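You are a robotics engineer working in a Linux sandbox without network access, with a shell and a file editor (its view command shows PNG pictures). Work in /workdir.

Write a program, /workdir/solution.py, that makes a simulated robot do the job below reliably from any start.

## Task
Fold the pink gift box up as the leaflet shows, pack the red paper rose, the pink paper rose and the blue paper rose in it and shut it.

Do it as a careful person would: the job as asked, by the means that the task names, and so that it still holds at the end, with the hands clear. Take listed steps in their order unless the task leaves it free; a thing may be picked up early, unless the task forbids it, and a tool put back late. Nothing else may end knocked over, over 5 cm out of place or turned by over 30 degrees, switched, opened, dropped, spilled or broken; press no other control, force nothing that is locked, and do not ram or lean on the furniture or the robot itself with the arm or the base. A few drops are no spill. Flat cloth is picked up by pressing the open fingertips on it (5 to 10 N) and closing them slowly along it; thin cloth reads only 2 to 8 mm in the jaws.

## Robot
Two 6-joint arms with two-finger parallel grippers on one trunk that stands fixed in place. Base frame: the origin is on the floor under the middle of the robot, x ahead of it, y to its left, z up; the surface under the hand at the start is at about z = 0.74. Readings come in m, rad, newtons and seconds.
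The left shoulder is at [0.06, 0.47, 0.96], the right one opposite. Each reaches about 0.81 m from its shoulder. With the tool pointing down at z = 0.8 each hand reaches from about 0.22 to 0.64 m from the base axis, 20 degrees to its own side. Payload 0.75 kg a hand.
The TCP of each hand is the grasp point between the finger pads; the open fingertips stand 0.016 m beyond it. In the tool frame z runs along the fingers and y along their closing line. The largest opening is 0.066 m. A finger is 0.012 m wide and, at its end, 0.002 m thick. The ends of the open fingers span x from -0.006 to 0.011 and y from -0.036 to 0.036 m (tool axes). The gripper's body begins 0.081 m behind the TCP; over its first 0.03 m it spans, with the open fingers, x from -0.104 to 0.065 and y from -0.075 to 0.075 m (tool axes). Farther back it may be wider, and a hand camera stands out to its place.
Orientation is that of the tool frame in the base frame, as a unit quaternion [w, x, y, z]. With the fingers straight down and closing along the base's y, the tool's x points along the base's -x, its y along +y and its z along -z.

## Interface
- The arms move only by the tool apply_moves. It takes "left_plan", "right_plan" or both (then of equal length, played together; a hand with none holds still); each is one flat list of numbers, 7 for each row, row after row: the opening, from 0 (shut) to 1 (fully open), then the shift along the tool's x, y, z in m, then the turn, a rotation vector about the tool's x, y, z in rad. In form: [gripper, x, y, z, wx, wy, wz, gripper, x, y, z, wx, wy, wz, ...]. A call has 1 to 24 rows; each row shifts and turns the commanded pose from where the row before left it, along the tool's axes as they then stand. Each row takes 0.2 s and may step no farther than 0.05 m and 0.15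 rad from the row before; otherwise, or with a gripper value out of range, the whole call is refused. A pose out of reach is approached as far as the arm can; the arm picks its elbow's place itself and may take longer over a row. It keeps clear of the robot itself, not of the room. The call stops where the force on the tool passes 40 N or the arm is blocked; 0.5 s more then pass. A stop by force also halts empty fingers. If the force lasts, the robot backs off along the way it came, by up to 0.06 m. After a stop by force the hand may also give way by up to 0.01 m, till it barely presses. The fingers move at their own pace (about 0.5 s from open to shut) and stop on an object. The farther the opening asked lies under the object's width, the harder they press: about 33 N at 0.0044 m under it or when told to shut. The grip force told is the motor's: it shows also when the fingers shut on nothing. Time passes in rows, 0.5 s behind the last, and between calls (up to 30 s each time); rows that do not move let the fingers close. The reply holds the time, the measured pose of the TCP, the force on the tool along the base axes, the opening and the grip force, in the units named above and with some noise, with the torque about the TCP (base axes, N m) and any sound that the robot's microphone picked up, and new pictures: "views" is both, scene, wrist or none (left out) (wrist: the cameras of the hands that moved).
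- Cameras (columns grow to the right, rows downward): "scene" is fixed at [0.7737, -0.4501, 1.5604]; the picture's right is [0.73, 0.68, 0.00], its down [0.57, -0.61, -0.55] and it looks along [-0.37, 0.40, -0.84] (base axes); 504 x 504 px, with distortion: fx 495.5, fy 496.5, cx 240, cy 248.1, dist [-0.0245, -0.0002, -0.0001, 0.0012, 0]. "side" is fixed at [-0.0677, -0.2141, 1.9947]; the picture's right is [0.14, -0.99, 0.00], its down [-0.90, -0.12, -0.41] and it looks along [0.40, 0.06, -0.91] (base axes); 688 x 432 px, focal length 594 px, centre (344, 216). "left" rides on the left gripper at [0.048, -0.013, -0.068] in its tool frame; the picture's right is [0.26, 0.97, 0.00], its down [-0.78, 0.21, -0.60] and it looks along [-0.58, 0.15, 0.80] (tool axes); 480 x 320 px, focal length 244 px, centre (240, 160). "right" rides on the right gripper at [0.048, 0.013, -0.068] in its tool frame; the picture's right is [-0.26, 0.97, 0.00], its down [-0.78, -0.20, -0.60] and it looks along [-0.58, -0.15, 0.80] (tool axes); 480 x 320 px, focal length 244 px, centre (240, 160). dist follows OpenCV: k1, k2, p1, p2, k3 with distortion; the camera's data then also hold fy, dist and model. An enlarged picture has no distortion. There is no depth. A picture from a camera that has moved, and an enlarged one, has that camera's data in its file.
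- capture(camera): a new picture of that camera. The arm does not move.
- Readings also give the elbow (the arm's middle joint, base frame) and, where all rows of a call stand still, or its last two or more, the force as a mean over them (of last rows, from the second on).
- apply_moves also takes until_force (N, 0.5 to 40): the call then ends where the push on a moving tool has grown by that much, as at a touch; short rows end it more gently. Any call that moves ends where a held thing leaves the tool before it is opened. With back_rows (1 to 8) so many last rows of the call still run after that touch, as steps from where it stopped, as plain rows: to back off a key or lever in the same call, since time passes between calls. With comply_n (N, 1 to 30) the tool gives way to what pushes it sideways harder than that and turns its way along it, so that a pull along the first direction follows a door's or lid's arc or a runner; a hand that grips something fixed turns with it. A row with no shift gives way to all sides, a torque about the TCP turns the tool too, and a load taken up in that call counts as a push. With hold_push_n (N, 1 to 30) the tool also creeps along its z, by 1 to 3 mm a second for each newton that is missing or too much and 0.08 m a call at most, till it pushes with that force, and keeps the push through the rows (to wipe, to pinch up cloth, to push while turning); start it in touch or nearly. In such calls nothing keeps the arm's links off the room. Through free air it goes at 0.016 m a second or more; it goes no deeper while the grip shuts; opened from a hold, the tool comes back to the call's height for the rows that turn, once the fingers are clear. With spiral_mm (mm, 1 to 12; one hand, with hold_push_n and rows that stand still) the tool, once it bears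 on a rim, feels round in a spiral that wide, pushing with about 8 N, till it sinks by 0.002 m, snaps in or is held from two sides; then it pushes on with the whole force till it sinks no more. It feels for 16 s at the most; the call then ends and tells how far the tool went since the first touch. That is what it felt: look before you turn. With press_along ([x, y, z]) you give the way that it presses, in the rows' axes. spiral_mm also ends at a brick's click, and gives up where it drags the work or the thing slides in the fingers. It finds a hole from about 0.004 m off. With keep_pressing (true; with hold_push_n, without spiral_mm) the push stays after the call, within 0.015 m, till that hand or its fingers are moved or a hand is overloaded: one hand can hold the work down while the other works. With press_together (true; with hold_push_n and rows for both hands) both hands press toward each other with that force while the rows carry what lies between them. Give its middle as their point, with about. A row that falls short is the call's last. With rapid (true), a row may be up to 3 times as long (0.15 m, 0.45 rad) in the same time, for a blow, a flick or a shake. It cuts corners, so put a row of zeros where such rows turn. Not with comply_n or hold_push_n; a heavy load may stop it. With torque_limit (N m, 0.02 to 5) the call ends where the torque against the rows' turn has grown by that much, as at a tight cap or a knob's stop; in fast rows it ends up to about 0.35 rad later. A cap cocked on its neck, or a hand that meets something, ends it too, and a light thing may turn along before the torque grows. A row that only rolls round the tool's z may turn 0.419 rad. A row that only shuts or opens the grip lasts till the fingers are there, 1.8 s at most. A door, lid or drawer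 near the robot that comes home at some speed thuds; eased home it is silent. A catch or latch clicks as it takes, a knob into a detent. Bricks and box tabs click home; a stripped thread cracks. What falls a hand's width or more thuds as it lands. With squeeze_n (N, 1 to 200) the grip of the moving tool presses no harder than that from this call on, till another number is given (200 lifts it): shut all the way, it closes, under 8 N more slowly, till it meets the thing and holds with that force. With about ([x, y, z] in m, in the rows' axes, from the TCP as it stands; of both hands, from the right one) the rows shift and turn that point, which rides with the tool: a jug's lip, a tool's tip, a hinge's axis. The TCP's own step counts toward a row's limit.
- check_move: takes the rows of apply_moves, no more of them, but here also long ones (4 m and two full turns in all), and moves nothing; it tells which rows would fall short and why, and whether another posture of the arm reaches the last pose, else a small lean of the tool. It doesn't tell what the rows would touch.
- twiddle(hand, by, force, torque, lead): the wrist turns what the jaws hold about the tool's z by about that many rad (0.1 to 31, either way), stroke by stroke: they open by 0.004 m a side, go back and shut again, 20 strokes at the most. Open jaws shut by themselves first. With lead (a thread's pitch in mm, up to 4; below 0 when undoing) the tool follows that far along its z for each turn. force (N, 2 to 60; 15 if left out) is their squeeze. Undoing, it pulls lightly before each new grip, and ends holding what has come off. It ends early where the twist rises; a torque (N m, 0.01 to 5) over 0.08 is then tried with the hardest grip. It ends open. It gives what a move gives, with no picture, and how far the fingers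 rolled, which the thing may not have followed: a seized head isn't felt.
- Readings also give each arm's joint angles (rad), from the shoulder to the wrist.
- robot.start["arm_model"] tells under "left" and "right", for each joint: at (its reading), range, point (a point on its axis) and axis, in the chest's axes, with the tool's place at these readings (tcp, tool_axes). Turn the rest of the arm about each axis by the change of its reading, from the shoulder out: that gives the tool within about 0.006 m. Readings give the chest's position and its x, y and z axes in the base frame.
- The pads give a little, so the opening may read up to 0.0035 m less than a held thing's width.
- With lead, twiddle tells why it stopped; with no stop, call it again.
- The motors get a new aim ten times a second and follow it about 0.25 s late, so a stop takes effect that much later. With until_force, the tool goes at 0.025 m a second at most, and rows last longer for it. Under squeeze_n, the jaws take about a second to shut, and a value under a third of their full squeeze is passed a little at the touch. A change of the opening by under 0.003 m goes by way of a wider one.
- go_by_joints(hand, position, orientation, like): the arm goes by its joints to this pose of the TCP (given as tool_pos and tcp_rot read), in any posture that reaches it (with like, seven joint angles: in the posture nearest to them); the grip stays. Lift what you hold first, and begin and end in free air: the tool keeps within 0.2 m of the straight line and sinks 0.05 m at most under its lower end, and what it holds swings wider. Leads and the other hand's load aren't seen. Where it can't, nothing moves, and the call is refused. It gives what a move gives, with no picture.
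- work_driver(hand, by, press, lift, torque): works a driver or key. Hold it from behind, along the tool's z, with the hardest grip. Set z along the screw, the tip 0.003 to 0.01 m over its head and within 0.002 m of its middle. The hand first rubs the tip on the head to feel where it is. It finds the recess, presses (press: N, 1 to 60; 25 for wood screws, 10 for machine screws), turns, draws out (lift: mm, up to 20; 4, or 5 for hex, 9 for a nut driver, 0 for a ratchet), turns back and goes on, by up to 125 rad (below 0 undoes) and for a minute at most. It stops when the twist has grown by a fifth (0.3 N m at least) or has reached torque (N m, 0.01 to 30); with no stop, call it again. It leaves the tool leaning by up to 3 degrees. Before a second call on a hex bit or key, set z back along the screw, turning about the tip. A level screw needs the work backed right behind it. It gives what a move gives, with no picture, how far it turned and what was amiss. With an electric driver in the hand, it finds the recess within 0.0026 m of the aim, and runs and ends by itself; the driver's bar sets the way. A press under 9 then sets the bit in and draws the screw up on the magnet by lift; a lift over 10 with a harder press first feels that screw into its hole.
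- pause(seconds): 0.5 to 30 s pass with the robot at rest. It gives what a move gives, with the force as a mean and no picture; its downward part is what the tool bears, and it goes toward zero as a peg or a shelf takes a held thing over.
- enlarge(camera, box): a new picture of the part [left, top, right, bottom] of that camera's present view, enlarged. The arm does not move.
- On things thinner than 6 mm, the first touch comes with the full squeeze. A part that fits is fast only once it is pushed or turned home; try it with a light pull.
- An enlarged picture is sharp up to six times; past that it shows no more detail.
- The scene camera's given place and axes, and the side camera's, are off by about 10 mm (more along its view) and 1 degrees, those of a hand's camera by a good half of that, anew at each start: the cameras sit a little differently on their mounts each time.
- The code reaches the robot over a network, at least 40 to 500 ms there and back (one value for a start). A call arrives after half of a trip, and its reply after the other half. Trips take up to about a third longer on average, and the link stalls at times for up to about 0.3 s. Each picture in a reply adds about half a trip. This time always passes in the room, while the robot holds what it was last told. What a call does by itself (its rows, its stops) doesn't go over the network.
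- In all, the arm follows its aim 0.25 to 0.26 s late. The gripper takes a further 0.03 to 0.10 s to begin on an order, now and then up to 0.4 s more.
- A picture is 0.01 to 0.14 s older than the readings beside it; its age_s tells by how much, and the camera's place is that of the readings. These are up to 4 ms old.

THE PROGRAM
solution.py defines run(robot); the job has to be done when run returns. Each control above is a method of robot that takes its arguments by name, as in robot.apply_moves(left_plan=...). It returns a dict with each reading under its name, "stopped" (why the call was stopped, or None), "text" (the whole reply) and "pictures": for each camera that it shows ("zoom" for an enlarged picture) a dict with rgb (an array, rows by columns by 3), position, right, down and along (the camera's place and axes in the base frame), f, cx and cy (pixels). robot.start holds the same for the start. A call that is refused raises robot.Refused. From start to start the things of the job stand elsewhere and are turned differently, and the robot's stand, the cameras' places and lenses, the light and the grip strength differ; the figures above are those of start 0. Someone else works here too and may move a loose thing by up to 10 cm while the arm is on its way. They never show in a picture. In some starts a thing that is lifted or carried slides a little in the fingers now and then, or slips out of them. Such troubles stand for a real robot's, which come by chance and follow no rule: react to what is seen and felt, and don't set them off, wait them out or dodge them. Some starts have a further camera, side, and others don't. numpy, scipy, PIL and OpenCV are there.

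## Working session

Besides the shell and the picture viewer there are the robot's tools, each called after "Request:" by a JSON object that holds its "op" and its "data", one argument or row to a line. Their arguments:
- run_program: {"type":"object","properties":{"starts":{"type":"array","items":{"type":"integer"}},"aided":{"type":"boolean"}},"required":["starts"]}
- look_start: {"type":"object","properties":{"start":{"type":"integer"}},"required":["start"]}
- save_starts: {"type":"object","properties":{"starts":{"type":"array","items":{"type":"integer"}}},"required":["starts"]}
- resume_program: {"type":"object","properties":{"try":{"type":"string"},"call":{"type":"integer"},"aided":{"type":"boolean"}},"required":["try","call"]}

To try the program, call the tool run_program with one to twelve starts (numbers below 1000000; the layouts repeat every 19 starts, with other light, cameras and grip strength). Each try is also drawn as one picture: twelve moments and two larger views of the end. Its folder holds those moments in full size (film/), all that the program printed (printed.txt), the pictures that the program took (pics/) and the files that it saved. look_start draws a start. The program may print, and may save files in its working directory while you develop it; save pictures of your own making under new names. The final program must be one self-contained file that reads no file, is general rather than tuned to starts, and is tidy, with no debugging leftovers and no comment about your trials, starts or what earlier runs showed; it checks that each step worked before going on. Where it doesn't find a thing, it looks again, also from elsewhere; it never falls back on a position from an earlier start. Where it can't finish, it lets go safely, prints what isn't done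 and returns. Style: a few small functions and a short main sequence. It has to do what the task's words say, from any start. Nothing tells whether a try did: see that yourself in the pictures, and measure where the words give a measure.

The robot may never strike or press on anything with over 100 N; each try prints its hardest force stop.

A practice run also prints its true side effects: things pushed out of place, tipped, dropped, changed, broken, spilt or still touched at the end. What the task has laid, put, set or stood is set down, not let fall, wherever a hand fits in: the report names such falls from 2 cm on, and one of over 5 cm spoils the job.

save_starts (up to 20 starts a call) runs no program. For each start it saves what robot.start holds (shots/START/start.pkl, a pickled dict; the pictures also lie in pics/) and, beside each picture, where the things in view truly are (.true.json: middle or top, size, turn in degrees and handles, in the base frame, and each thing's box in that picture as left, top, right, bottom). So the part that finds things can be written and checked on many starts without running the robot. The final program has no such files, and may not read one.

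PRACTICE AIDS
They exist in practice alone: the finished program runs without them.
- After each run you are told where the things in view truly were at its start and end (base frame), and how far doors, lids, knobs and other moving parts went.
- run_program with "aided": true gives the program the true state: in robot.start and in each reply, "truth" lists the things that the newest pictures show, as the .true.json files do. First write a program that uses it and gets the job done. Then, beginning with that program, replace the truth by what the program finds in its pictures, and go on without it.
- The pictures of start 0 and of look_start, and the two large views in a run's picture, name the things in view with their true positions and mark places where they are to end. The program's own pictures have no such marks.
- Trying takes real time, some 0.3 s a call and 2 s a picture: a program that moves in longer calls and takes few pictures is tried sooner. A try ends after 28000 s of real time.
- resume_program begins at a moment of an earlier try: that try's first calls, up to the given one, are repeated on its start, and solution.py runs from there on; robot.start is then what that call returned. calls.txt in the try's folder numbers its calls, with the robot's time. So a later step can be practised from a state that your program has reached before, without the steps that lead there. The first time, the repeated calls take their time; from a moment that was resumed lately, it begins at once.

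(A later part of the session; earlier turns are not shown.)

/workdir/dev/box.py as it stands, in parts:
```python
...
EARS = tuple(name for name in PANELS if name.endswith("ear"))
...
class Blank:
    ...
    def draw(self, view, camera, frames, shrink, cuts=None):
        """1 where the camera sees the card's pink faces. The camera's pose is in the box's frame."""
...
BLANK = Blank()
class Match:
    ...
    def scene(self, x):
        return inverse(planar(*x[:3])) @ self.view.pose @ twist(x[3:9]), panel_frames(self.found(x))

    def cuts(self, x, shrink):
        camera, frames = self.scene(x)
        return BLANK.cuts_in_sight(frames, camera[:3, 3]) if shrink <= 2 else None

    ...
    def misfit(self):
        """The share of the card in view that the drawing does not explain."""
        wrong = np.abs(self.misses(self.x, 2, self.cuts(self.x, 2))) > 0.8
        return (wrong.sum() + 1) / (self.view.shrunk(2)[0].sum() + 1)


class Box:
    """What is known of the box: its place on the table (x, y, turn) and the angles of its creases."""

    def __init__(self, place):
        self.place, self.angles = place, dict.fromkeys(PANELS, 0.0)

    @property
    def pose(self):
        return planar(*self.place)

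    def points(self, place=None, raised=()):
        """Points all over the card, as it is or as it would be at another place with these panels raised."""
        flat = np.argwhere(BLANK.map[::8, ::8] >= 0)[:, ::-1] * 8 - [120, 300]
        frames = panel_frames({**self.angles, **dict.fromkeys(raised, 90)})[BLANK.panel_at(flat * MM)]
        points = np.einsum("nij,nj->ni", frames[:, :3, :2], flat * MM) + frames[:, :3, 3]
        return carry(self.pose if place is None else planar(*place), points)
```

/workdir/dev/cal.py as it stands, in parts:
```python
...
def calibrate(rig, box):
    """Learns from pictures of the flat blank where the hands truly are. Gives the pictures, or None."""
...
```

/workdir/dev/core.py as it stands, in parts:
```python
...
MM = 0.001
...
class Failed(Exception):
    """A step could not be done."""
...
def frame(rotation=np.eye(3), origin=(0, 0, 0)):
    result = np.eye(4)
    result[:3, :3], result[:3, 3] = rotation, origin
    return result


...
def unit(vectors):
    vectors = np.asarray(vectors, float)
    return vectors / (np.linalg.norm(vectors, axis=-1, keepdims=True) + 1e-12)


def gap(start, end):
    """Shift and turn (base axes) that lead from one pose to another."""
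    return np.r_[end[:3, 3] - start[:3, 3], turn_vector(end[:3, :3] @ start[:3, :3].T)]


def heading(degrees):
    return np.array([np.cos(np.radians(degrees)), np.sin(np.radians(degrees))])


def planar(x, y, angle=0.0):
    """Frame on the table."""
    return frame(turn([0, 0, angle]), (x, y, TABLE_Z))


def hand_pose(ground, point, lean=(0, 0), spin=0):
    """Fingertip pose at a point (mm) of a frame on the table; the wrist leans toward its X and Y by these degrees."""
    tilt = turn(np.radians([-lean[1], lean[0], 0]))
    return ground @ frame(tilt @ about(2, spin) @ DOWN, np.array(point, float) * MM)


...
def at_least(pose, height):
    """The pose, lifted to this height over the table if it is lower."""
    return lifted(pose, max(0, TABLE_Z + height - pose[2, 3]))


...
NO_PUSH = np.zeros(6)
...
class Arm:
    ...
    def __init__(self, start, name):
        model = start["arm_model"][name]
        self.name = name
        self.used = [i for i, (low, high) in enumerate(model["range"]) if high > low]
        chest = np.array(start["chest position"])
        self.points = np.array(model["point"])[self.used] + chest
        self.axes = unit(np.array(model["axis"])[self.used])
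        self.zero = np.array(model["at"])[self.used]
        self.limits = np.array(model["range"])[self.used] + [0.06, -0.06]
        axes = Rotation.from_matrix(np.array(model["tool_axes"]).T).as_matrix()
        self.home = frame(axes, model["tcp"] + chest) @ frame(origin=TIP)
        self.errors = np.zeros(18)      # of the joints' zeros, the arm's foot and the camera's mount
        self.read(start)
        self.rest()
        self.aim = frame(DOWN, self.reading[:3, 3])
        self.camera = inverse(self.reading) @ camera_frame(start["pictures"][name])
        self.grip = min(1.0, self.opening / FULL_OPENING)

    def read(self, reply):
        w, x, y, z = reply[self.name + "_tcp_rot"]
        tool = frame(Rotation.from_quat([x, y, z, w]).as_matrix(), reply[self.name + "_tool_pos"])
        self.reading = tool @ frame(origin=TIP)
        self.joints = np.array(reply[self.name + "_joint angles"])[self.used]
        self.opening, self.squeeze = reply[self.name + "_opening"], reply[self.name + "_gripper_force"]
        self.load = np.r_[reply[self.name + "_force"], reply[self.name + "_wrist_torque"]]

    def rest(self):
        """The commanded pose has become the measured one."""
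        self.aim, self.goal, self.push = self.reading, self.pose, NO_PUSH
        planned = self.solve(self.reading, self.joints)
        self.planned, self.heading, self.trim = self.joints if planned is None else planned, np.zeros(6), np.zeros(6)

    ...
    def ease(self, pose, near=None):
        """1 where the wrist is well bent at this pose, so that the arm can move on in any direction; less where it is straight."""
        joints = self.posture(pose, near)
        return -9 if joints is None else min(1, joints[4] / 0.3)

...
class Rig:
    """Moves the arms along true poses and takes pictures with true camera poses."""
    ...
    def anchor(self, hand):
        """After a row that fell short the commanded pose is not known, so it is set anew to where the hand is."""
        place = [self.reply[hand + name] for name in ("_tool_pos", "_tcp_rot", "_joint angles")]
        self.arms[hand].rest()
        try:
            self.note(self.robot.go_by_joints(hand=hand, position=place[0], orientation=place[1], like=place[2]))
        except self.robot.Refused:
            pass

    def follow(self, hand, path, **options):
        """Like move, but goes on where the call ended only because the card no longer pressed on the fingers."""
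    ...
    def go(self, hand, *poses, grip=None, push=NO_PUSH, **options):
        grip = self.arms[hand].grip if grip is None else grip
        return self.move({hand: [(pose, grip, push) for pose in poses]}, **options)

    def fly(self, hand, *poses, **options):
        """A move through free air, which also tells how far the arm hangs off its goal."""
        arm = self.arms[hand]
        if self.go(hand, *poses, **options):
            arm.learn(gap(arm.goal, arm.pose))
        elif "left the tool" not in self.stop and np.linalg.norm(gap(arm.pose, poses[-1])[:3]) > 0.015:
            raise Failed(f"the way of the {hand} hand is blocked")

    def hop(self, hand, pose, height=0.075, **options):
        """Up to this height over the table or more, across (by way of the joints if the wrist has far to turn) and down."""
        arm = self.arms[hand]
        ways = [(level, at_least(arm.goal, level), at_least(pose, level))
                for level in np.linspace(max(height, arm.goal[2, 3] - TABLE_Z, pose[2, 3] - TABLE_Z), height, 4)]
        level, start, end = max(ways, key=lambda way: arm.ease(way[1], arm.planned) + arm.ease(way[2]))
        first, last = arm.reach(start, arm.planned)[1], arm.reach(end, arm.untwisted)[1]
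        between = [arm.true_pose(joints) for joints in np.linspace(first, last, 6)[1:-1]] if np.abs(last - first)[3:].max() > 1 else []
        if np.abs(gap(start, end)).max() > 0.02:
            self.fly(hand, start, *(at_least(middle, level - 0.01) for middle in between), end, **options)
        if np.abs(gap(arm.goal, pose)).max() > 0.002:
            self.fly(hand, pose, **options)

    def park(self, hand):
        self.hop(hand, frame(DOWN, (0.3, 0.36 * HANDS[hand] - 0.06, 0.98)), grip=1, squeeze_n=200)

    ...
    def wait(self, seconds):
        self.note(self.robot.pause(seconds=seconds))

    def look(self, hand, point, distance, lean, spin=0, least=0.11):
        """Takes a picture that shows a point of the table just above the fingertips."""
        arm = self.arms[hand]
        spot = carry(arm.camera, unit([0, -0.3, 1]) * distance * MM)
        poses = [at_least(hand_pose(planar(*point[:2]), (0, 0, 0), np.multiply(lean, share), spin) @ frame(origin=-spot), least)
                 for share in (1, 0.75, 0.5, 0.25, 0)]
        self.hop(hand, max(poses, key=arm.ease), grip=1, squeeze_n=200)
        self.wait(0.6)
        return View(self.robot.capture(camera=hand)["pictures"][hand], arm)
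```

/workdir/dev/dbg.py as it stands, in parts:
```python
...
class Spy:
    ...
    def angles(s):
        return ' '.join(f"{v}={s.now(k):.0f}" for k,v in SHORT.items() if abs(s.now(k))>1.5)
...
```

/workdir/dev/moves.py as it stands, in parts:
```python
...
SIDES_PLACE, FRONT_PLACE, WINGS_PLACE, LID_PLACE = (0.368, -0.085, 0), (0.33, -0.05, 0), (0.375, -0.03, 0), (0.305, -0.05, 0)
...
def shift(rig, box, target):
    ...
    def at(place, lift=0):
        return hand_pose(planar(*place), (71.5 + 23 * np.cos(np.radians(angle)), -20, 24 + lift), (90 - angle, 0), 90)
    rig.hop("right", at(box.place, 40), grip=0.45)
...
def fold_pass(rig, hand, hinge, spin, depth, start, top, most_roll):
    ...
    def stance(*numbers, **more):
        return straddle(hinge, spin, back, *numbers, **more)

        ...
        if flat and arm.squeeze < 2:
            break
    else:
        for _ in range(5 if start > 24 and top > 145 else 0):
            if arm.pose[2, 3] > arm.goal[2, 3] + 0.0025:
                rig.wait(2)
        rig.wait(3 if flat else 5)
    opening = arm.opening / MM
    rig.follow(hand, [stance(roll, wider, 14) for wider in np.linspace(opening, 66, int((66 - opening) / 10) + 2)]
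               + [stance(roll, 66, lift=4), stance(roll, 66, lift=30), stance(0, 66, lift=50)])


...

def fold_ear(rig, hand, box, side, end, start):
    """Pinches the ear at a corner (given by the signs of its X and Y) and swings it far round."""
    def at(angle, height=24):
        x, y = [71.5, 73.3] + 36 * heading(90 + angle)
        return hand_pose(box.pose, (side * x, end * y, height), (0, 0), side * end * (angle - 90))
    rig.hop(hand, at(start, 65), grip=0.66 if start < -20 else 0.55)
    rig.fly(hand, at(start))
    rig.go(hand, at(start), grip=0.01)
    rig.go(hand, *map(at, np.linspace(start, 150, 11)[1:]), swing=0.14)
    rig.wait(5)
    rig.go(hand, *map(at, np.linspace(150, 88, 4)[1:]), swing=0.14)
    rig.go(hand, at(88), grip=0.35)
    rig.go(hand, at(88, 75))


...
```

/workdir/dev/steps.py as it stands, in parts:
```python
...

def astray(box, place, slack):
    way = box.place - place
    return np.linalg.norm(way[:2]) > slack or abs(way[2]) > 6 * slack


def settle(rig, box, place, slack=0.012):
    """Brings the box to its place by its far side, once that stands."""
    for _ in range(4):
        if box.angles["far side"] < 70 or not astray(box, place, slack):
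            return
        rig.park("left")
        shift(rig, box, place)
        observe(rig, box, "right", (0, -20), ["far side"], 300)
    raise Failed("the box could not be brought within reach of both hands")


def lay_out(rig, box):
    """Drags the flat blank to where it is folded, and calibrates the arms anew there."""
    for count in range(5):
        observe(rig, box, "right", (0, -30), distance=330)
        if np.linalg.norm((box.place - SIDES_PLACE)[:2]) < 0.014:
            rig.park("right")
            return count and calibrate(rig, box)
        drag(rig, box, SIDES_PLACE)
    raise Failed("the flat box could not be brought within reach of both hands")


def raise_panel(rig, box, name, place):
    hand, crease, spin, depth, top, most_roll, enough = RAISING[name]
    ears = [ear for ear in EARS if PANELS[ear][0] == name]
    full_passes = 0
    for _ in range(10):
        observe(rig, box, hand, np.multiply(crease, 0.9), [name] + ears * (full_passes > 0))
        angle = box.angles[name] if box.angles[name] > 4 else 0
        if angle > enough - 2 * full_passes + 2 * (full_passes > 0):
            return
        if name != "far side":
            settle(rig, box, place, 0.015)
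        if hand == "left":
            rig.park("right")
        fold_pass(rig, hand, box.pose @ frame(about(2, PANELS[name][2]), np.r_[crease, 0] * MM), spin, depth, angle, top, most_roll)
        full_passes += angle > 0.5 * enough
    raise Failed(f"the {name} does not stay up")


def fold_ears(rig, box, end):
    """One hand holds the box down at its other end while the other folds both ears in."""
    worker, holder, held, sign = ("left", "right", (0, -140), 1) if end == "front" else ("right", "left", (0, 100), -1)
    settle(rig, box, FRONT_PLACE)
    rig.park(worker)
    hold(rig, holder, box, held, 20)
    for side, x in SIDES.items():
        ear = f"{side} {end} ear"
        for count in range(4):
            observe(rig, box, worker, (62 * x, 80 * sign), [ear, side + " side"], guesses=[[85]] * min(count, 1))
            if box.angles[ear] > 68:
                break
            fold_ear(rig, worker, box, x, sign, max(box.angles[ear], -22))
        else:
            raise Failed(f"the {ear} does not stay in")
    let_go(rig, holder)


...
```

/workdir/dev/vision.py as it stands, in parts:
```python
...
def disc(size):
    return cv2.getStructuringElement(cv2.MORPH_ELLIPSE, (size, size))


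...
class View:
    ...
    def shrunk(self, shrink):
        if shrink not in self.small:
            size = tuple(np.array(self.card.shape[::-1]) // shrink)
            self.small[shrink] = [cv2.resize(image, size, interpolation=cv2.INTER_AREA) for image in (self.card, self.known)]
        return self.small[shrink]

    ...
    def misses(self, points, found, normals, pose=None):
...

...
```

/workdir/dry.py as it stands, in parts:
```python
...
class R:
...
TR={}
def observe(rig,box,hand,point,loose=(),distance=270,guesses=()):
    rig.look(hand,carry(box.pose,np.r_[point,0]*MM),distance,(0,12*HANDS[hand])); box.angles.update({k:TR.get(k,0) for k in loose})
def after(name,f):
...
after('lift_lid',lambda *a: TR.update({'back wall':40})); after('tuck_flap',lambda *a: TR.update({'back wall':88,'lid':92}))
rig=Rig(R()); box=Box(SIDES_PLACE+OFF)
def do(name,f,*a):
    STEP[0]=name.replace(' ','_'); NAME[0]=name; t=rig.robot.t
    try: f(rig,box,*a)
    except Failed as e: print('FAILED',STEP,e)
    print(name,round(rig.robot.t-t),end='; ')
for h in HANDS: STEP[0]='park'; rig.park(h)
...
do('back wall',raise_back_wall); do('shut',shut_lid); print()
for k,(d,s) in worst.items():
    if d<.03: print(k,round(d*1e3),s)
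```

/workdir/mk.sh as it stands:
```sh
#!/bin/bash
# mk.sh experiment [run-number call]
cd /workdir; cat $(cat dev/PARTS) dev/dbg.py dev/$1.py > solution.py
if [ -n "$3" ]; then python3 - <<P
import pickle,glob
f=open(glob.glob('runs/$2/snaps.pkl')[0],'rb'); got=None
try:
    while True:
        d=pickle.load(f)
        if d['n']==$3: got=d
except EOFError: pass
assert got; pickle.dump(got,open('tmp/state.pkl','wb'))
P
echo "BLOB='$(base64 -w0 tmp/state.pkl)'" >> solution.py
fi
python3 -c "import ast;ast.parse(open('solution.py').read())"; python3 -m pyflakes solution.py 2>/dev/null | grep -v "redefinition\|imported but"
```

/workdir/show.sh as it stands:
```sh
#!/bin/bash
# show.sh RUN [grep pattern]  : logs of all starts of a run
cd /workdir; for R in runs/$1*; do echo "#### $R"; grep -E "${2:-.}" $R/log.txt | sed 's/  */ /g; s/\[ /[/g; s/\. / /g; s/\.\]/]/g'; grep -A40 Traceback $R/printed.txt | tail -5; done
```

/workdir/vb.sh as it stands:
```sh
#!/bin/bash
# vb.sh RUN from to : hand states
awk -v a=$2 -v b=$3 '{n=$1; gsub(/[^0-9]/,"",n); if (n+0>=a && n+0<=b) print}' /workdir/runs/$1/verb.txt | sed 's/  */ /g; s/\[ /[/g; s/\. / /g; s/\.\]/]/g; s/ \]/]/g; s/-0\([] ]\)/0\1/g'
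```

View /workdir/tmp/a.png

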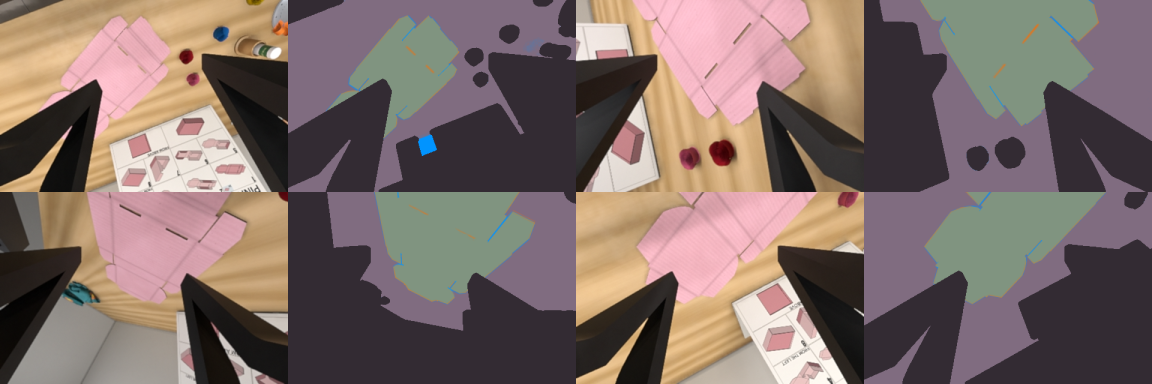

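```bash
cd /workdir; cat > ed.py <<'E'
def sub(f,a,b,n=1):
    f='/workdir/'+(f if '.' in f else f'dev/{f}.py'); s=open(f).read(); assert s.count(a)>=1,(f,a); open(f,'w').write(s.replace(a,b) if n==0 else s.replace(a,b,n))
def cut(f,a,b,new):
    """replace from a up to (not including) b"""
    f='/workdir/'+(f if '.' in f else f'dev/{f}.py'); s=open(f).read(); i=s.index(a); j=s.index(b,i+1) if b else len(s); open(f,'w').write(s[:i]+new+s[j:])
E
python3 - <<'E'
from ed import *
sub('steps',"[name] + ears * (full_passes > 0))","[name, *ears] if full_passes else [name])")
cut('core',"        poses = [at_least(hand_pose(planar(*point","        self.wait(0.6)",'''        homeward = np.r_[unit(arm.points[0, :2] - point[:2]), 0]
        for nearer, share in product((0, 0.03, 0.06, 0.09), (1, 0.75, 0.5, 0.25, 0)):
            pose = hand_pose(planar(*point[:2]), homeward * nearer / MM, np.multiply(lean, share), spin) @ frame(origin=-spot)
            if arm.ease(at_least(pose, least)) == 1:
                break
        else:
            raise Failed(f"the {hand} hand cannot look at {np.round(point[:2], 3)}")
        self.hop(hand, at_least(pose, least), grip=1, squeeze_n=200)
''')
sub('core',"""        except self.robot.Refused:
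            pass
""","""        except self.robot.Refused:
            self.arms[hand].adrift = True
""")
sub('core',"self.aim, self.goal, self.push = self.reading, self.pose, NO_PUSH","self.aim, self.goal, self.push, self.adrift = self.reading, self.pose, NO_PUSH, False")
sub('core',"""        if np.abs(gap(arm.goal, pose)).max() > 0.002:""","""        if arm.adrift:
            self.anchor(hand)
        if np.abs(gap(arm.goal, pose)).max() > 0.002:""")
cut('box',"        wrong = np.abs(self.misses","\n\nclass Box",'''        cuts = self.cuts(self.x, 2)
        near = cv2.dilate(BLANK.draw(self.view, *self.scene(self.x), 2, cuts), disc(31)).ravel() > 0.5
        wrong = near & (np.abs(self.misses(self.x, 2, cuts)) > 0.8)
        return (wrong.sum() + 1) / (self.view.shrunk(2)[0].ravel()[near].sum() + 1)
''')
sub('box','"""The share of the card in view that the drawing does not explain."""','"""The share of the card in view, on and near the drawing, that the drawing does not explain."""')
cut('moves',"    rig.follow(hand, [stance(roll, wider, 14)","\n\n\n# ---",'''    rig.follow(hand, [stance(roll, wider, 14) for wider in np.linspace(opening, 66, int((66 - opening) / 10) + 2)])
    rig.follow(hand, [stance(roll, 66, lift=4), stance(roll, 66, lift=30), stance(0, 66, lift=50)])''')
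cut('steps',"def astray","def lay_out",'''def settle(rig, box, place, slack=0.012):
    """Brings the box back to its place: by its far side once that stands, else by dragging, which hardly turns it."""
    for count in range(5):
        way, standing = box.place - place, box.angles["far side"] > 65
        if np.linalg.norm(way[:2]) < slack * (1 if standing else 2) and (abs(way[2]) < 6 * slack or not standing):
            return count
        rig.park("left")
        (shift if standing else drag)(rig, box, place)
        observe(rig, box, "right", (0, -20), ["far side"], 310)
    raise Failed("the box could not be brought within reach of both hands")


''')
cut('steps',"    for count in range(5):\n        observe(rig, box, \"right\", (0, -30), distance=330)","\n\ndef raise_panel",'''    observe(rig, box, "right", (0, -30), distance=330)
    if settle(rig, box, SIDES_PLACE, 0.007):
        rig.park("right")
        calibrate(rig, box)
''')
sub('steps','''        if name != "far side":
            settle(rig, box, place, 0.015)
''','''        settle(rig, box, place, 0.015)
''')
sub('dry.py',"box.angles.update({k:TR.get(k,0) for k in loose})","box.angles.update({k:np.float64(TR.get(k,0)) for k in loose})")
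E
python3 dry.py | head -3; ./mk.sh full
```

```text
far side 98; near side 96; back ears 98; front ears 79; inner wall 146; far wing 124; near wing 97; flap 54; back wall 79; shut 84; 
q5 18 inner_wall raise_front left [307. 107.  10.] z[ 0.1 -0.3 -0.9] x[-1.  -0.  -0.1] g0.4
('glue', (0.42, 0.175), 'inner_wall') 2 inner_wall left [368. 101.  53.] z[-0.2 -0.4 -0.9] x[-1.   0.   0.2] g0.7
```

Request:
{"op": "run_program", "data": {
  "starts": [1,10,17,4],
  "aided": true
}}

```text
start 1: the program ran to its end; ended at 419 s after 263 calls; force stops 1, the hardest at 40 N; side effects: gift left side is still touched; picture: runs/068_start1/film.png
truly, at the start (base frame, m): pink gift box middle [0.354, -0.061, 0.741], turned 171.0 degrees; paper rose middle [0.533, 0.154, 0.753], turned -14.0 degrees; pink gift box inside top [0.354, -0.063, 0.743], turned 171.0 degrees; paper rose middle [0.345, 0.172, 0.754], turned 61.0 degrees; paper rose middle [0.631, 0.075, 0.754], turned 99.0 degrees; glue applicator middle [0.52, 0.275, 0.804], turned -90.0 degrees; fringed pompom middle [0.39, 0.3, 0.751], turned 90.0 degrees; pink gift box inner wall middle [0.378, 0.084, 0.741], turned to 0.0 degrees (shut 90.0, open 0.0); pink gift box wall top middle [0.374, 0.06, 0.741], turned to 0.0 degrees (shut 90.0, open 0.0); pink gift box back wall middle [0.338, -0.158, 0.741], turned to -0.0 degrees (shut 90.0, open 0.0); pink gift box right back ear middle [0.247, -0.143, 0.741], turned to 0.0 degrees (shut 90.0, open 0.0); pink gift box front wall middle [0.37, 0.036, 0.741], turned to -0.0 degrees (shut 90.0, open 0.0); pink gift box right front ear middle [0.278, 0.052, 0.741], turned to -0.0 degrees (shut 90.0, open 0.0); pink gift box right side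 middle [0.262, -0.047, 0.741], turned to -0.0 degrees (shut 90.0, open 0.0); pink gift box left back ear middle [0.43, -0.173, 0.741], turned to 0.0 degrees (shut 90.0, open 0.0); pink gift box lid middle [0.324, -0.25, 0.741], turned to 0.0 degrees (shut 90.0, open 0.0)
truly, at the end (base frame, m): pink gift box middle [0.335, -0.088, 0.742], turned 175.0 degrees; paper rose middle [0.533, 0.154, 0.753], turned -14.0 degrees; pink gift box inside top [0.335, -0.089, 0.744], turned 175.0 degrees; paper rose middle [0.342, 0.197, 0.754], turned 60.0 degrees; paper rose middle [0.631, 0.075, 0.754], turned 99.0 degrees; pink gift box left side middle [0.415, -0.094, 0.763], turned to 66.3 degrees (shut 90.0, open 0.0); pink gift box left back ear middle [0.406, -0.192, 0.763], turned to 0.3 degrees (shut 90.0, open 0.0); pink gift box left front ear middle [0.424, 0.006, 0.762], turned to 0.3 degrees (shut 90.0, open 0.0); pink gift box back wall middle [0.327, -0.185, 0.742], turned to -0.4 degrees (shut 90.0, open 0.0); pink gift box front wall middle [0.344, 0.01, 0.742], turned to 0.6 degrees (shut 90.0, open 0.0); pink gift box wall top middle [0.346, 0.035, 0.742], turned to -0.0 degrees (shut 90.0, open 0.0); pink gift box left lid wing middle [0.402, -0.288, 0.743], turned to 0.0 degrees (shut 90.0, open 0.0); pink gift box right side middle [0.242, -0.079, 0.742], turned to 0.7 degrees (shut 90.0, open 0.0); pink gift box inner wall middle [0.348, 0.06, 0.742], turned to -0.0 degrees (shut 90.0, open 0.0); pink gift box lid middle [0.319, -0.278, 0.742], turned to 0.0 degrees (shut 90.0, open 0.0); pink gift box right back ear middle [0.234, -0.177, 0.742], turned to 0.3 degrees (shut 90.0, open 0.0)
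truly, parts that move: pink gift box inner wall turns from 90 (shut) to 0 (open) degrees: 0 at the start, 0 to 0 on the way, -0 at the end; pink gift box wall top turns from 90 (shut) to 0 (open) degrees: 0 at the start, 0 to 0 on the way, -0 at the end; pink gift box back wall turns from 90 (shut) to 0 (open) degrees: -0 at the start, -0.4 to 0.4 on the way, -0.4 at the end; pink gift box right back ear turns from 90 (shut) to 0 (open) degrees: 0 at the start, 0 to 0.4 on the way, 0.3 at the end; pink gift box front wall turns from 90 (shut) to 0 (open) degrees: -0 at the start, -0 to 0.8 on the way, 0.6 at the end; pink gift box right front ear turns from 90 (shut) to 0 (open) degrees: -0 at the start, -0 to 0.3 on the way, 0.3 at the end; pink gift box right side turns from 90 (shut) to 0 (open) degrees: -0 at the start, -0 to 0.7 on the way, 0.7 at the end; pink gift box left back ear turns from 90 (shut) to 0 (open) degrees: 0 at the start, 0 to 0.4 on the way, 0.3 at the end

start 10: the program ran to its end; ended at 780 s after 447 calls; force stops 2, the hardest at 40 N; side effects: gift front is still touched; picture: runs/068_start10/film.png
truly, at the start (base frame, m): pink gift box middle [0.441, -0.213, 0.741], turned 169.0 degrees; paper rose middle [0.362, 0.158, 0.753], turned -142.0 degrees; pink gift box inside top [0.44, -0.214, 0.743], turned 169.0 degrees; paper rose middle [0.389, -0.002, 0.754], turned 136.0 degrees; paper rose middle [0.534, 0.107, 0.754], turned -138.0 degrees; pink gift box right side middle [0.349, -0.194, 0.741], turned to 0.0 degrees (shut 90.0, open 0.0); pink gift box right front ear middle [0.369, -0.096, 0.741], turned to -0.0 degrees (shut 90.0, open 0.0); pink gift box front wall middle [0.46, -0.116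, 0.741], turned to -0.0 degrees (shut 90.0, open 0.0); pink gift box right back ear middle [0.33, -0.29, 0.741], turned to 0.0 degrees (shut 90.0, open 0.0); glue applicator middle [0.47, 0.225, 0.804], turned -90.0 degrees; pink gift box wall top middle [0.465, -0.092, 0.741], turned to 0.0 degrees (shut 90.0, open 0.0); pink gift box back wall middle [0.421, -0.309, 0.741], turned to -0.0 degrees (shut 90.0, open 0.0); pink gift box inner wall middle [0.47, -0.068, 0.741], turned to 0.0 degrees (shut 90.0, open 0.0); pink gift box left side middle [0.532, -0.231, 0.741], turned to 0.0 degrees (shut 90.0, open 0.0); pink gift box left front ear middle [0.552, -0.133, 0.741], turned to -0.0 degrees (shut 90.0, open 0.0); fringed pompom middle [0.34, 0.25, 0.751], turned 90.0 degrees
truly, at the end (base frame, m): pink gift box middle [0.326, -0.057, 0.742], turned 179.0 degrees; paper rose middle [0.46, 0.137, 0.753], turned -47.0 degrees; pink gift box inside top [0.326, -0.058, 0.743], turned 179.0 degrees; paper rose middle [0.396, 0.198, 0.754], turned -176.0 degrees; paper rose middle [0.534, 0.107, 0.754], turned -138.0 degrees; pink gift box front wall middle [0.327, 0.042, 0.741], turned to -0.1 degrees (shut 90.0, open 0.0); pink gift box wall top middle [0.327, 0.066, 0.741], turned to 0.4 degrees (shut 90.0, open 0.0); pink gift box inner wall middle [0.328, 0.091, 0.742], turned to 0.0 degrees (shut 90.0, open 0.0); pink gift box left front ear middle [0.414, 0.037, 0.763], turned to -35.5 degrees (shut 90.0, open 0.0); pink gift box right front ear middle [0.239, 0.038, 0.764], turned to -42.2 degrees (shut 90.0, open 0.0); pink gift box right side middle [0.256, -0.056, 0.763], turned to 95.0 degrees (shut 90.0, open 0.0); pink gift box left side middle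 [0.397, -0.058, 0.763], turned to 89.3 degrees (shut 90.0, open 0.0); pink gift box right back ear middle [0.238, -0.147, 0.764], turned to -42.3 degrees (shut 90.0, open 0.0); pink gift box left back ear middle [0.372, -0.132, 0.763], turned to 86.6 degrees (shut 90.0, open 0.0); fringed pompom middle [0.34, 0.25, 0.751], turned 90.0 degrees; pink gift box right lid wing middle [0.24, -0.25, 0.742], turned to 0.3 degrees (shut 90.0, open 0.0)
truly, parts that move: pink gift box right side turns from 90 (shut) to 0 (open) degrees: 0 at the start, 0 to 160.5 on the way, 95 at the end; pink gift box right front ear turns from 90 (shut) to 0 (open) degrees: -0 at the start, -77.9 to 0.5 on the way, -42.2 at the end; pink gift box front wall turns from 90 (shut) to 0 (open) degrees: -0 at the start, -0.1 to 1.2 on the way, -0.1 at the end; pink gift box right back ear turns from 90 (shut) to 0 (open) degrees: 0 at the start, -77.9 to 0.8 on the way, -42.3 at the end; pink gift box wall top turns from 90 (shut) to 0 (open) degrees: 0 at the start, -0.1 to 0.4 on the way, 0.4 at the end; pink gift box back wall turns from 90 (shut) to 0 (open) degrees: -0 at the start, -0.8 to 0.4 on the way, -0 at the end; pink gift box inner wall turns from 90 (shut) to 0 (open) degrees: 0 at the start, 0 to 0 on the way, 0 at the end; pink gift box left side turns from 90 (shut) to 0 (open) degrees: 0 at the start, 0 to 160.5 on the way, 89.3 at the end

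start 17: the program ran to its end; ended at 1216 s after 552 calls; force stops 3, the hardest at 40 N; side effects: gift lid is still touched; picture: runs/068_start17/film.png
truly, at the start (base frame, m): pink gift box middle [0.417, -0.24, 0.741], turned -154.0 degrees; paper rose middle [0.431, -0.021, 0.753], turned -141.0 degrees; pink gift box inside top [0.418, -0.241, 0.743], turned -154.0 degrees; paper rose middle [0.515, -0.011, 0.754], turned 148.0 degrees; paper rose middle [0.403, 0.092, 0.754], turned 16.0 degrees; glue applicator middle [0.47, 0.175, 0.804], turned -90.0 degrees; pink gift box front wall middle [0.375, -0.151, 0.741], turned to -0.0 degrees (shut 90.0, open 0.0); pink gift box right front ear middle [0.29, -0.189, 0.741], turned to -0.0 degrees (shut 90.0, open 0.0); pink gift box right side middle [0.333, -0.28, 0.741], turned to 0.0 degrees (shut 90.0, open 0.0); pink gift box wall top middle [0.364, -0.129, 0.741], turned to 0.0 degrees (shut 90.0, open 0.0); pink gift box inner wall middle [0.353, -0.107, 0.741], turned to 0.0 degrees (shut 90.0, open 0.0); fringed pompom middle [0.34, 0.2, 0.751], turned 90.0 degrees; pink gift box left front ear middle [0.458, -0.109, 0.741], turned to -0.0 degrees (shut 90.0, open 0.0); pink gift box left side middle [0.501, -0.199, 0.741], turned to 0.0 degrees (shut 90.0, open 0.0); pink gift box back wall middle [0.46, -0.328, 0.741], turned to -0.0 degrees (shut 90.0, open 0.0); pink gift box right back ear middle [0.376, -0.368, 0.741], turned to 0.0 degrees (shut 90.0, open 0.0)
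truly, at the end (base frame, m): pink gift box middle [0.323, -0.052, 0.742], turned -179.0 degrees; paper rose middle [0.282, 0.297, 0.753], turned 169.0 degrees; pink gift box inside top [0.323, -0.053, 0.743], turned -179.0 degrees; paper rose middle [0.415, 0.209, 0.754], turned -140.0 degrees; paper rose middle [0.507, 0.091, 0.754], turned 109.0 degrees; pink gift box lid middle [0.326, -0.243, 0.741], turned to 0.1 degrees (shut 90.0, open 0.0); pink gift box back wall middle [0.325, -0.15, 0.741], turned to -0.1 degrees (shut 90.0, open 0.0); pink gift box left back ear middle [0.371, -0.125, 0.763], turned to 87.7 degrees (shut 90.0, open 0.0); pink gift box right back ear middle [0.277, -0.127, 0.763], turned to 87.6 degrees (shut 90.0, open 0.0); pink gift box left lid wing middle [0.409, -0.244, 0.742], turned to 0.3 degrees (shut 90.0, open 0.0); pink gift box right lid wing middle [0.243, -0.247, 0.742], turned to 0.2 degrees (shut 90.0, open 0.0); pink gift box lid flap middle [0.327, -0.331, 0.741], turned to 0.0 degrees (shut 90.0, open 0.0); pink gift box right front ear middle [0.232, 0.04, 0.763], turned to -41.9 degrees (shut 90.0, open 0.0); pink gift box left side middle [0.395, -0.051, 0.763], turned to 89.7 degrees (shut 90.0, open 0.0); pink gift box right side middle [0.252, -0.053, 0.763], turned to 90.0 degrees (shut 90.0, open 0.0); pink gift box wall top middle [0.321, 0.072, 0.742], turned to 0.5 degrees (shut 90.0, open 0.0)
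truly, parts that move: pink gift box front wall turns from 90 (shut) to 0 (open) degrees: -0 at the start, -0.1 to 1 on the way, 0.3 at the end; pink gift box right front ear turns from 90 (shut) to 0 (open) degrees: -0 at the start, -76.3 to 0.6 on the way, -41.9 at the end; pink gift box right side turns from 90 (shut) to 0 (open) degrees: 0 at the start, 0 to 162 on the way, 90 at the end; pink gift box wall top turns from 90 (shut) to 0 (open) degrees: 0 at the start, -0.2 to 0.5 on the way, 0.5 at the end; pink gift box inner wall turns from 90 (shut) to 0 (open) degrees: 0 at the start, -0.1 to 0 on the way, 0 at the end; pink gift box left front ear turns from 90 (shut) to 0 (open) degrees: -0 at the start, -73.6 to 149.6 on the way, 87.9 at the end; pink gift box left side turns from 90 (shut) to 0 (open) degrees: 0 at the start, 0 to 161.2 on the way, 89.7 at the end; pink gift box back wall turns from 90 (shut) to 0 (open) degrees: -0 at the start, -0.7 to 0.2 on the way, -0.1 at the end

start 4: the program ran to its end; ended at 888 s after 509 calls; force stops 0; side effects: gift lid is still touched; picture: runs/068_start4/film.png
truly, at the start (base frame, m): pink gift box middle [0.349, -0.161, 0.741], turned 141.0 degrees; paper rose middle [0.321, 0.098, 0.753], turned 72.0 degrees; pink gift box inside top [0.348, -0.162, 0.743], turned 141.0 degrees; paper rose middle [0.493, 0.058, 0.754], turned -173.0 degrees; paper rose middle [0.535, -0.016, 0.754], turned -56.0 degrees; glue applicator middle [0.42, 0.175, 0.804], turned -90.0 degrees; pink gift box right front ear middle [0.34, -0.024, 0.741], turned to -0.0 degrees (shut 90.0, open 0.0); pink gift box left side middle [0.422, -0.219, 0.741], turned to -0.0 degrees (shut 90.0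, open 0.0); fringed pompom middle [0.29, 0.2, 0.751], turned 90.0 degrees; pink gift box back wall middle [0.288, -0.237, 0.741], turned to -0.0 degrees (shut 90.0, open 0.0); pink gift box front wall middle [0.411, -0.084, 0.741], turned to -0.0 degrees (shut 90.0, open 0.0); pink gift box left back ear middle [0.36, -0.295, 0.741], turned to 0.0 degrees (shut 90.0, open 0.0); pink gift box left front ear middle [0.485, -0.141, 0.741], turned to -0.0 degrees (shut 90.0, open 0.0); pink gift box right side middle [0.277, -0.102, 0.741], turned to 0.0 degrees (shut 90.0, open 0.0); pink gift box inner wall middle [0.442, -0.046, 0.741], turned to 0.0 degrees (shut 90.0, open 0.0); pink gift box wall top middle [0.427, -0.065, 0.741], turned to 0.0 degrees (shut 90.0, open 0.0)
truly, at the end (base frame, m): pink gift box middle [0.325, -0.05, 0.741], turned 178.0 degrees; paper rose middle [0.521, 0.106, 0.753], turned 168.0 degrees; pink gift box inside top [0.325, -0.051, 0.743], turned 178.0 degrees; paper rose middle [0.565, 0.046, 0.754], turned -8.0 degrees; pink gift box lid middle [0.32, -0.241, 0.741], turned to 0.1 degrees (shut 90.0, open 0.0); pink gift box back wall middle [0.323, -0.148, 0.741], turned to -0.1 degrees (shut 90.0, open 0.0); pink gift box left back ear middle [0.37, -0.125, 0.763], turned to 86.8 degrees (shut 90.0, open 0.0); pink gift box right back ear middle [0.276, -0.122, 0.763], turned to 87.6 degrees (shut 90.0, open 0.0); pink gift box left lid wing middle [0.403, -0.246, 0.742], turned to 0.2 degrees (shut 90.0, open 0.0); pink gift box right lid wing middle [0.237, -0.241, 0.742], turned to 0.3 degrees (shut 90.0, open 0.0); pink gift box lid flap middle [0.317, -0.329, 0.741], turned to 0.0 degrees (shut 90.0, open 0.0); pink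 gift box right front ear middle [0.238, 0.046, 0.763], turned to -43.6 degrees (shut 90.0, open 0.0); pink gift box left side middle [0.397, -0.052, 0.763], turned to 90.0 degrees (shut 90.0, open 0.0); pink gift box right side middle [0.254, -0.048, 0.763], turned to 90.5 degrees (shut 90.0, open 0.0); pink gift box front wall middle [0.328, 0.049, 0.742], turned to 0.1 degrees (shut 90.0, open 0.0); pink gift box wall top middle [0.329, 0.074, 0.742], turned to 0.5 degrees (shut 90.0, open 0.0)
truly, parts that move: pink gift box right front ear turns from 90 (shut) to 0 (open) degrees: -0 at the start, -78.7 to 0.4 on the way, -43.6 at the end; pink gift box left side turns from 90 (shut) to 0 (open) degrees: -0 at the start, -0 to 160.6 on the way, 90 at the end; pink gift box back wall turns from 90 (shut) to 0 (open) degrees: -0 at the start, -0.8 to 0.2 on the way, -0.1 at the end; pink gift box front wall turns from 90 (shut) to 0 (open) degrees: -0 at the start, -0.1 to 1.2 on the way, 0.1 at the end; pink gift box left back ear turns from 90 (shut) to 0 (open) degrees: 0 at the start, -71.5 to 149.1 on the way, 86.8 at the end; pink gift box left front ear turns from 90 (shut) to 0 (open) degrees: -0 at the start, -71.1 to 149.9 on the way, 87.6 at the end; pink gift box right side turns from 90 (shut) to 0 (open) degrees: 0 at the start, 0 to 160.7 on the way, 90.5 at the end; pink gift box inner wall turns from 90 (shut) to 0 (open) degrees: 0 at the start, 0 to 0 on the way, -0 at the end
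```

```bash
cd /workdir; ./show.sh 068 "EXC|STOPPED|reach|REFUSED|calib|FAILED|==" | cut -c1-200; ./show.sh 068_start1/ see | tail -4;  ./vb.sh 068_start1 240 270
```

```text
#### runs/068_start1
== [0] 0s find | [354 -61 -9]
[72] calib True 11111111111111 std 0.66 max 2.5 seed err [-0.8 -18.9 -0.3] err [3.9 -1.8 -0.1]
== [113] 159s clear | [354 -61 -9]
== [131] 190s lay out | [354 -61 -9]
[208] calib True 11111111111111 std 0.64 max 2.5 seed err [2.7 -1.2 0.6] err [3.4 -1.3 0.6]
== [208] 302s far side | [365 -77 -6]
 call 250 STOPPED stopped in row 1 (right hand): the force on the tool passed its limit at 40 N (the readings are from after the stop); the commanded pose is now the me
EXC Failed('the right arm does not reach [0.4 -0.1 0.8]') [('raise_panel', 1395), ('settle', 1373), ('shift', 1075), ('go', 336), ('move', 284), ('rows', 273), ('row', 234), ('reach', 213)]
== [263] 419s FAILED | Fs=66 [335 -88 -5]
#### runs/068_start10
== [0] 0s find | [441 -213 -11]
[72] calib True 11111111111111 std 0.78 max 2.9 seed err [-15.3 -25.9 -2.4] err [6.5 0.1 -0.2]
== [114] 157s clear | [441 -213 -11]
== [151] 213s lay out | [441 -213 -11]
[238] calib True 11111111111111 std 0.72 max 2.8 seed err [7.4 -2.9 0.3] err [6.7 -0.4 0.2]
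== [238] 337s far side | [366 -87 -1]
 call 255 STOPPED stopped in row 3 (right hand): the force on the tool passed its limit at 40 N (the readings are from after the stop); the commanded pose is now the me
== [341] 563s near side | Fs=95 FF=-36 FB=-36 [354 -88 2]
 call 401 STOPPED stopped in row 3 (right hand): the force on the tool passed its limit at 40 N (the readings are from after the stop); the commanded pose is now the me
== [406] 701s back ears | Fs=95 Ns=95 FF=-36 NF=-42 FB=-36 NB=-42 [379 -81 0]
EXC Failed('the right arm does not reach [0.2 -0.2 0.9]') [('fold_ears', 1415), ('fold_ear', 1195), ('hop', 352), ('reach', 213)]
== [447] 780s FAILED | Fs=89 Ns=95 FF=-36 NF=-42 FB=87 NB=-42 [326 -57 -1]
#### runs/068_start17
== [0] 0s find | [417 -240 26]
[72] calib True 11111111111111 std 0.71 max 2.8 seed err [4.8 -3.2 1.8] err [4.1 1.4 -0.2]
== [113] 206s clear | [417 -240 26]
== [189] 356s lay out | [417 -240 26]
[276] calib True 11111111111111 std 0.73 max 2.5 seed err [3.7 1.8 0.2] err [4.4 -0.4 -0.3]
== [276] 519s far side | [363 -91 12]
 call 305 STOPPED stopped in row 1 (right hand): the force on the tool passed its limit at 40 N (the readings are from after the stop); the commanded pose is now the me
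 call 306 STOPPED stopped in row 13 (right hand): the force on the tool passed its limit at 40 N (the readings are from after the stop); the commanded pose is now the m
 call 319 STOPPED stopped in row 15 (right hand): the force on the tool passed its limit at 40 N (the readings are from after the stop); the commanded pose is now the m
== [383] 800s near side | Fs=96 FF=-41 FB=-41 [356 -88 2]
== [467] 1007s back ears | Fs=96 Ns=97 FF=-40 NF=-42 FB=-41 NB=-42 [369 -83 0]
== [523] 1145s front ears | Fs=89 Ns=90 FF=-40 NF=-42 FB=88 NB=88 [323 -54 0]
EXC Failed('the left arm does not reach [0.2 0.1 0.9]') [('fold_ears', 1415), ('fold_ear', 1195), ('hop', 352), ('reach', 213)]
== [552] 1215s FAILED | Fs=90 Ns=90 FF=88 NF=-42 FB=88 NB=88 [323 -52 1]
#### runs/068_start4
== [0] 0s find | [349 -161 -39]
 call 50 ["right hand out of reach, approached as far as the arm can: row 9 (row 9: the arm would meet the robot's body; short by 0.002 m and 0.07 rad)"]
 call 51 REFUSED it found no way there; nothing moved
[71] calib True 1111110111111 std 0.75 max 2.8 seed err [2.4 -23.1 2.3] err [4.2 1.7 0.3]
== [113] 152s clear | [349 -161 -39]
== [166] 240s lay out | [349 -161 -39]
[244] calib True 11111111111111 std 0.79 max 2.8 seed err [2.3 1.8 -0.2] err [4.1 1.4 -0.3]
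== [244] 351s far side | [373 -92 -27]
== [339] 547s near side | Fs=94 FF=-35 FB=-35 [364 -85 0]
== [424] 718s back ears | Fs=94 Ns=96 FF=-34 NF=-44 FB=-35 NB=-44 [378 -81 -1]
== [480] 830s front ears | Fs=89 Ns=91 FF=-34 NF=-44 FB=87 NB=88 [322 -53 -1]
EXC Failed('the left arm does not reach [0.2 0.1 0.9]') [('fold_ears', 1415), ('fold_ear', 1195), ('hop', 352), ('reach', 213)]
== [509] 888s FAILED | Fs=90 Ns=90 FF=88 NF=-44 FB=87 NB=88 [325 -50 -2]
#### runs/068_start1/printed.txt
#### runs/068_start1/snaps.pkl
#### runs/068_start1/solution.py
#### runs/068_start1/verb.txt
[240] r:[79.2 -4.2 21.5] m[0 -4 0] F[2 0 13] op64.3,0N | [349 -82 -5]
[241] r:[86.3 -3 51.8] m[1 -3 -1] F[-5 -7 0] op65.7,0N | [348 -84 -5]
>[245] fold_pass [90, 43, 28, 168, 33]
[246] r:[76.3 -1.9 167.2] m[-4 -2 -2] F[-6 -7 -2] op65.7,0N | [348 -84 -5]
[247] r:[78.9 -0.1 54.2] m[-1 0 2] F[0 2 2] op65.7,0N | [348 -84 -5]
[248] r:[78.8 -1.6 7.6] m[-1 -2 -1] F[-4 -5 2] op65.7,0N | [348 -84 -5]
[249] r:[79.8 -0.6 1.8] m[0 -1 0] F[-3 -2 24] op65.7,0N | [348 -84 -5]
[250] r:[78.4 0 2.2] m[0 0 0] F[1 1 5] op61.0,4N | [349 -83 -5]
[251] r:[60.2 -2.3 7.4] m[8 -2 1] F[7 6 12] op13.0,0N | Fs=115 [345 -85 -5]
[252] w r:[59.8 -2.5 7.2] m[7 -2 0] F[5 5 14] op12.9,0N | [345 -85 -5]
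[253] r:[75.7 -5 20.8] m[1 -5 0] F[2 -2 13] op64.5,0N | Fs=67 [339 -86 -5]
[254] r:[79.9 -2.7 51.3] m[0 -3 -1] F[-5 -6 1] op65.9,0N | [338 -87 -5]
>[259] shift []
[260] r:[77.9 -20.5 167.8] m[-2 -1 1] F[-9 -7 -2] op30.0,0N | [338 -87 -5]
[261] r:[83.8 -17.1 65.9] m[4 3 2] F[1 1 1] op30.0,0N | [338 -87 -5]
[262] r:[79.2 -20.6 22.6] m[-1 -1 -1] F[1 1 1] op30.0,0N | [338 -87 -5]
[263] r:[77.6 -21.1 22.8] m[-3 -1 -1] F[-6 -7 1] op1.8,33N | [335 -88 -5]grep: runs/068_start1/calls.txt/log.txt: Not a directory
grep: runs/068_start1/calls.txt/printed.txt: Not a directory
grep: runs/068_start1/film/log.txt: No such file or directory
grep: runs/068_start1/film/printed.txt: No such file or directory
grep: runs/068_start1/film.png/log.txt: Not a directory
grep: runs/068_start1/film.png/printed.txt: Not a directory
grep: runs/068_start1/log.txt/log.txt: Not a directory
grep: runs/068_start1/log.txt/printed.txt: Not a directory
grep: runs/068_start1/looks.pkl/log.txt: Not a directory
grep: runs/068_start1/looks.pkl/printed.txt: Not a directory
grep: runs/068_start1/pics/log.txt: No such file or directory
grep: runs/068_start1/pics/printed.txt: No such file or directory
grep: runs/068_start1/printed.txt/log.txt: Not a directory
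grep: runs/068_start1/printed.txt/printed.txt: Not a directory
grep: runs/068_start1/snaps.pkl/log.txt: Not a directory
grep: runs/068_start1/snaps.pkl/printed.txt: Not a directory
grep: runs/068_start1/solution.py/log.txt: Not a directory
grep: runs/068_start1/solution.py/printed.txt: Not a directory
grep: runs/068_start1/verb.txt/log.txt: Not a directory
grep: runs/068_start1/verb.txt/printed.txt: Not a directory
```

```bash
cd /workdir; python3 - <<'E'
from ed import *
sub('core',"""        self.planned, self.heading, self.trim = self.joints if planned is None else planned, np.zeros(6), np.zeros(6)""",
"""        self.planned, self.heading = self.joints if planned is None else planned, np.zeros(6)""")
sub('core',"""        self.read(start)
        self.rest()""","""        self.trim = np.zeros(6)         # by how much it hangs off its aim
        self.read(start)
        self.rest()""")
cut('moves',"def fold_ear","    rig.wait(5)\n    rig.go(hand, *map(at, np.linspace(150",'''def fold_ear(rig, hand, box, side, end, start):
    """Pinches the ear at a corner (given by the signs of its X and Y) and swings it far round."""
    def at(angle, height=24):
        x, y = [71.5, 73.3] + 36 * heading(90 + angle)
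        return hand_pose(box.pose, (side * x, end * y, height), (0, 0), side * end * (max(angle, -3) - 90))
    rig.hop(hand, at(start, 65), grip=0.6)
    rig.fly(hand, at(start))
    if start < -3:
        rig.go(hand, at(-3), grip=0.3, step=0.008)
        start = -3
    rig.go(hand, at(start), grip=0.01)
    rig.go(hand, *map(at, np.linspace(start, 150, 11)[1:]), swing=0.14)
''')
sub('steps',"max(box.angles[ear], -22)","box.angles[ear]")
sub('steps','box.angles["far side"] > 65','box.angles["far side"] > 77')
sub('moves',"-20, 24 + lift), (90 - angle, 0), 90)","-20, 24 + lift), (np.clip(90 - angle, -6, 6), 0), 90)")
sub('dry.py',"TR={}","TR=dict.fromkeys(EARS,-42)")
sub('dry.py',"for k,(d,s) in worst.items():\n    if d<.03","for k,(d,s) in worst.items():\n    if d<(.03 if len(sys.argv)<2 else .012) and (len(sys.argv)<2 or k=='q5')")
sub('dry.py',"print(name,round(rig.robot.t-t),end='; ')","len(sys.argv)>1 or print(name,round(rig.robot.t-t),end='; ')")
sub('dry.py',"rig=Rig(R())","after('drag',lambda rig,box,t: setattr(box,'place',box.place+OFF*[1,1,.1]))\nrig=Rig(R())")
E
for o in "8 8 4" "-8 8 -4" "8 -8 -4" "-8 -8 4" "11 0 4" "-11 0 4" "0 11 -4" "0 -11 4"; do echo "== $o"; python3 dry.py $o | grep -v '^$'; done
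```

```text
== 8 8 4
== -8 8 -4
== 8 -8 -4
== -8 -8 4
== 11 0 4
== -11 0 4
== 0 11 -4
== 0 -11 4
```

```bash
cd /workdir; sed -i 's#for R in runs/$1\*; do#for R in runs/$1 runs/$1_*; do [ -d $R ] || continue;#' show.sh; ./mk.sh full
```

```text
(no output)
```

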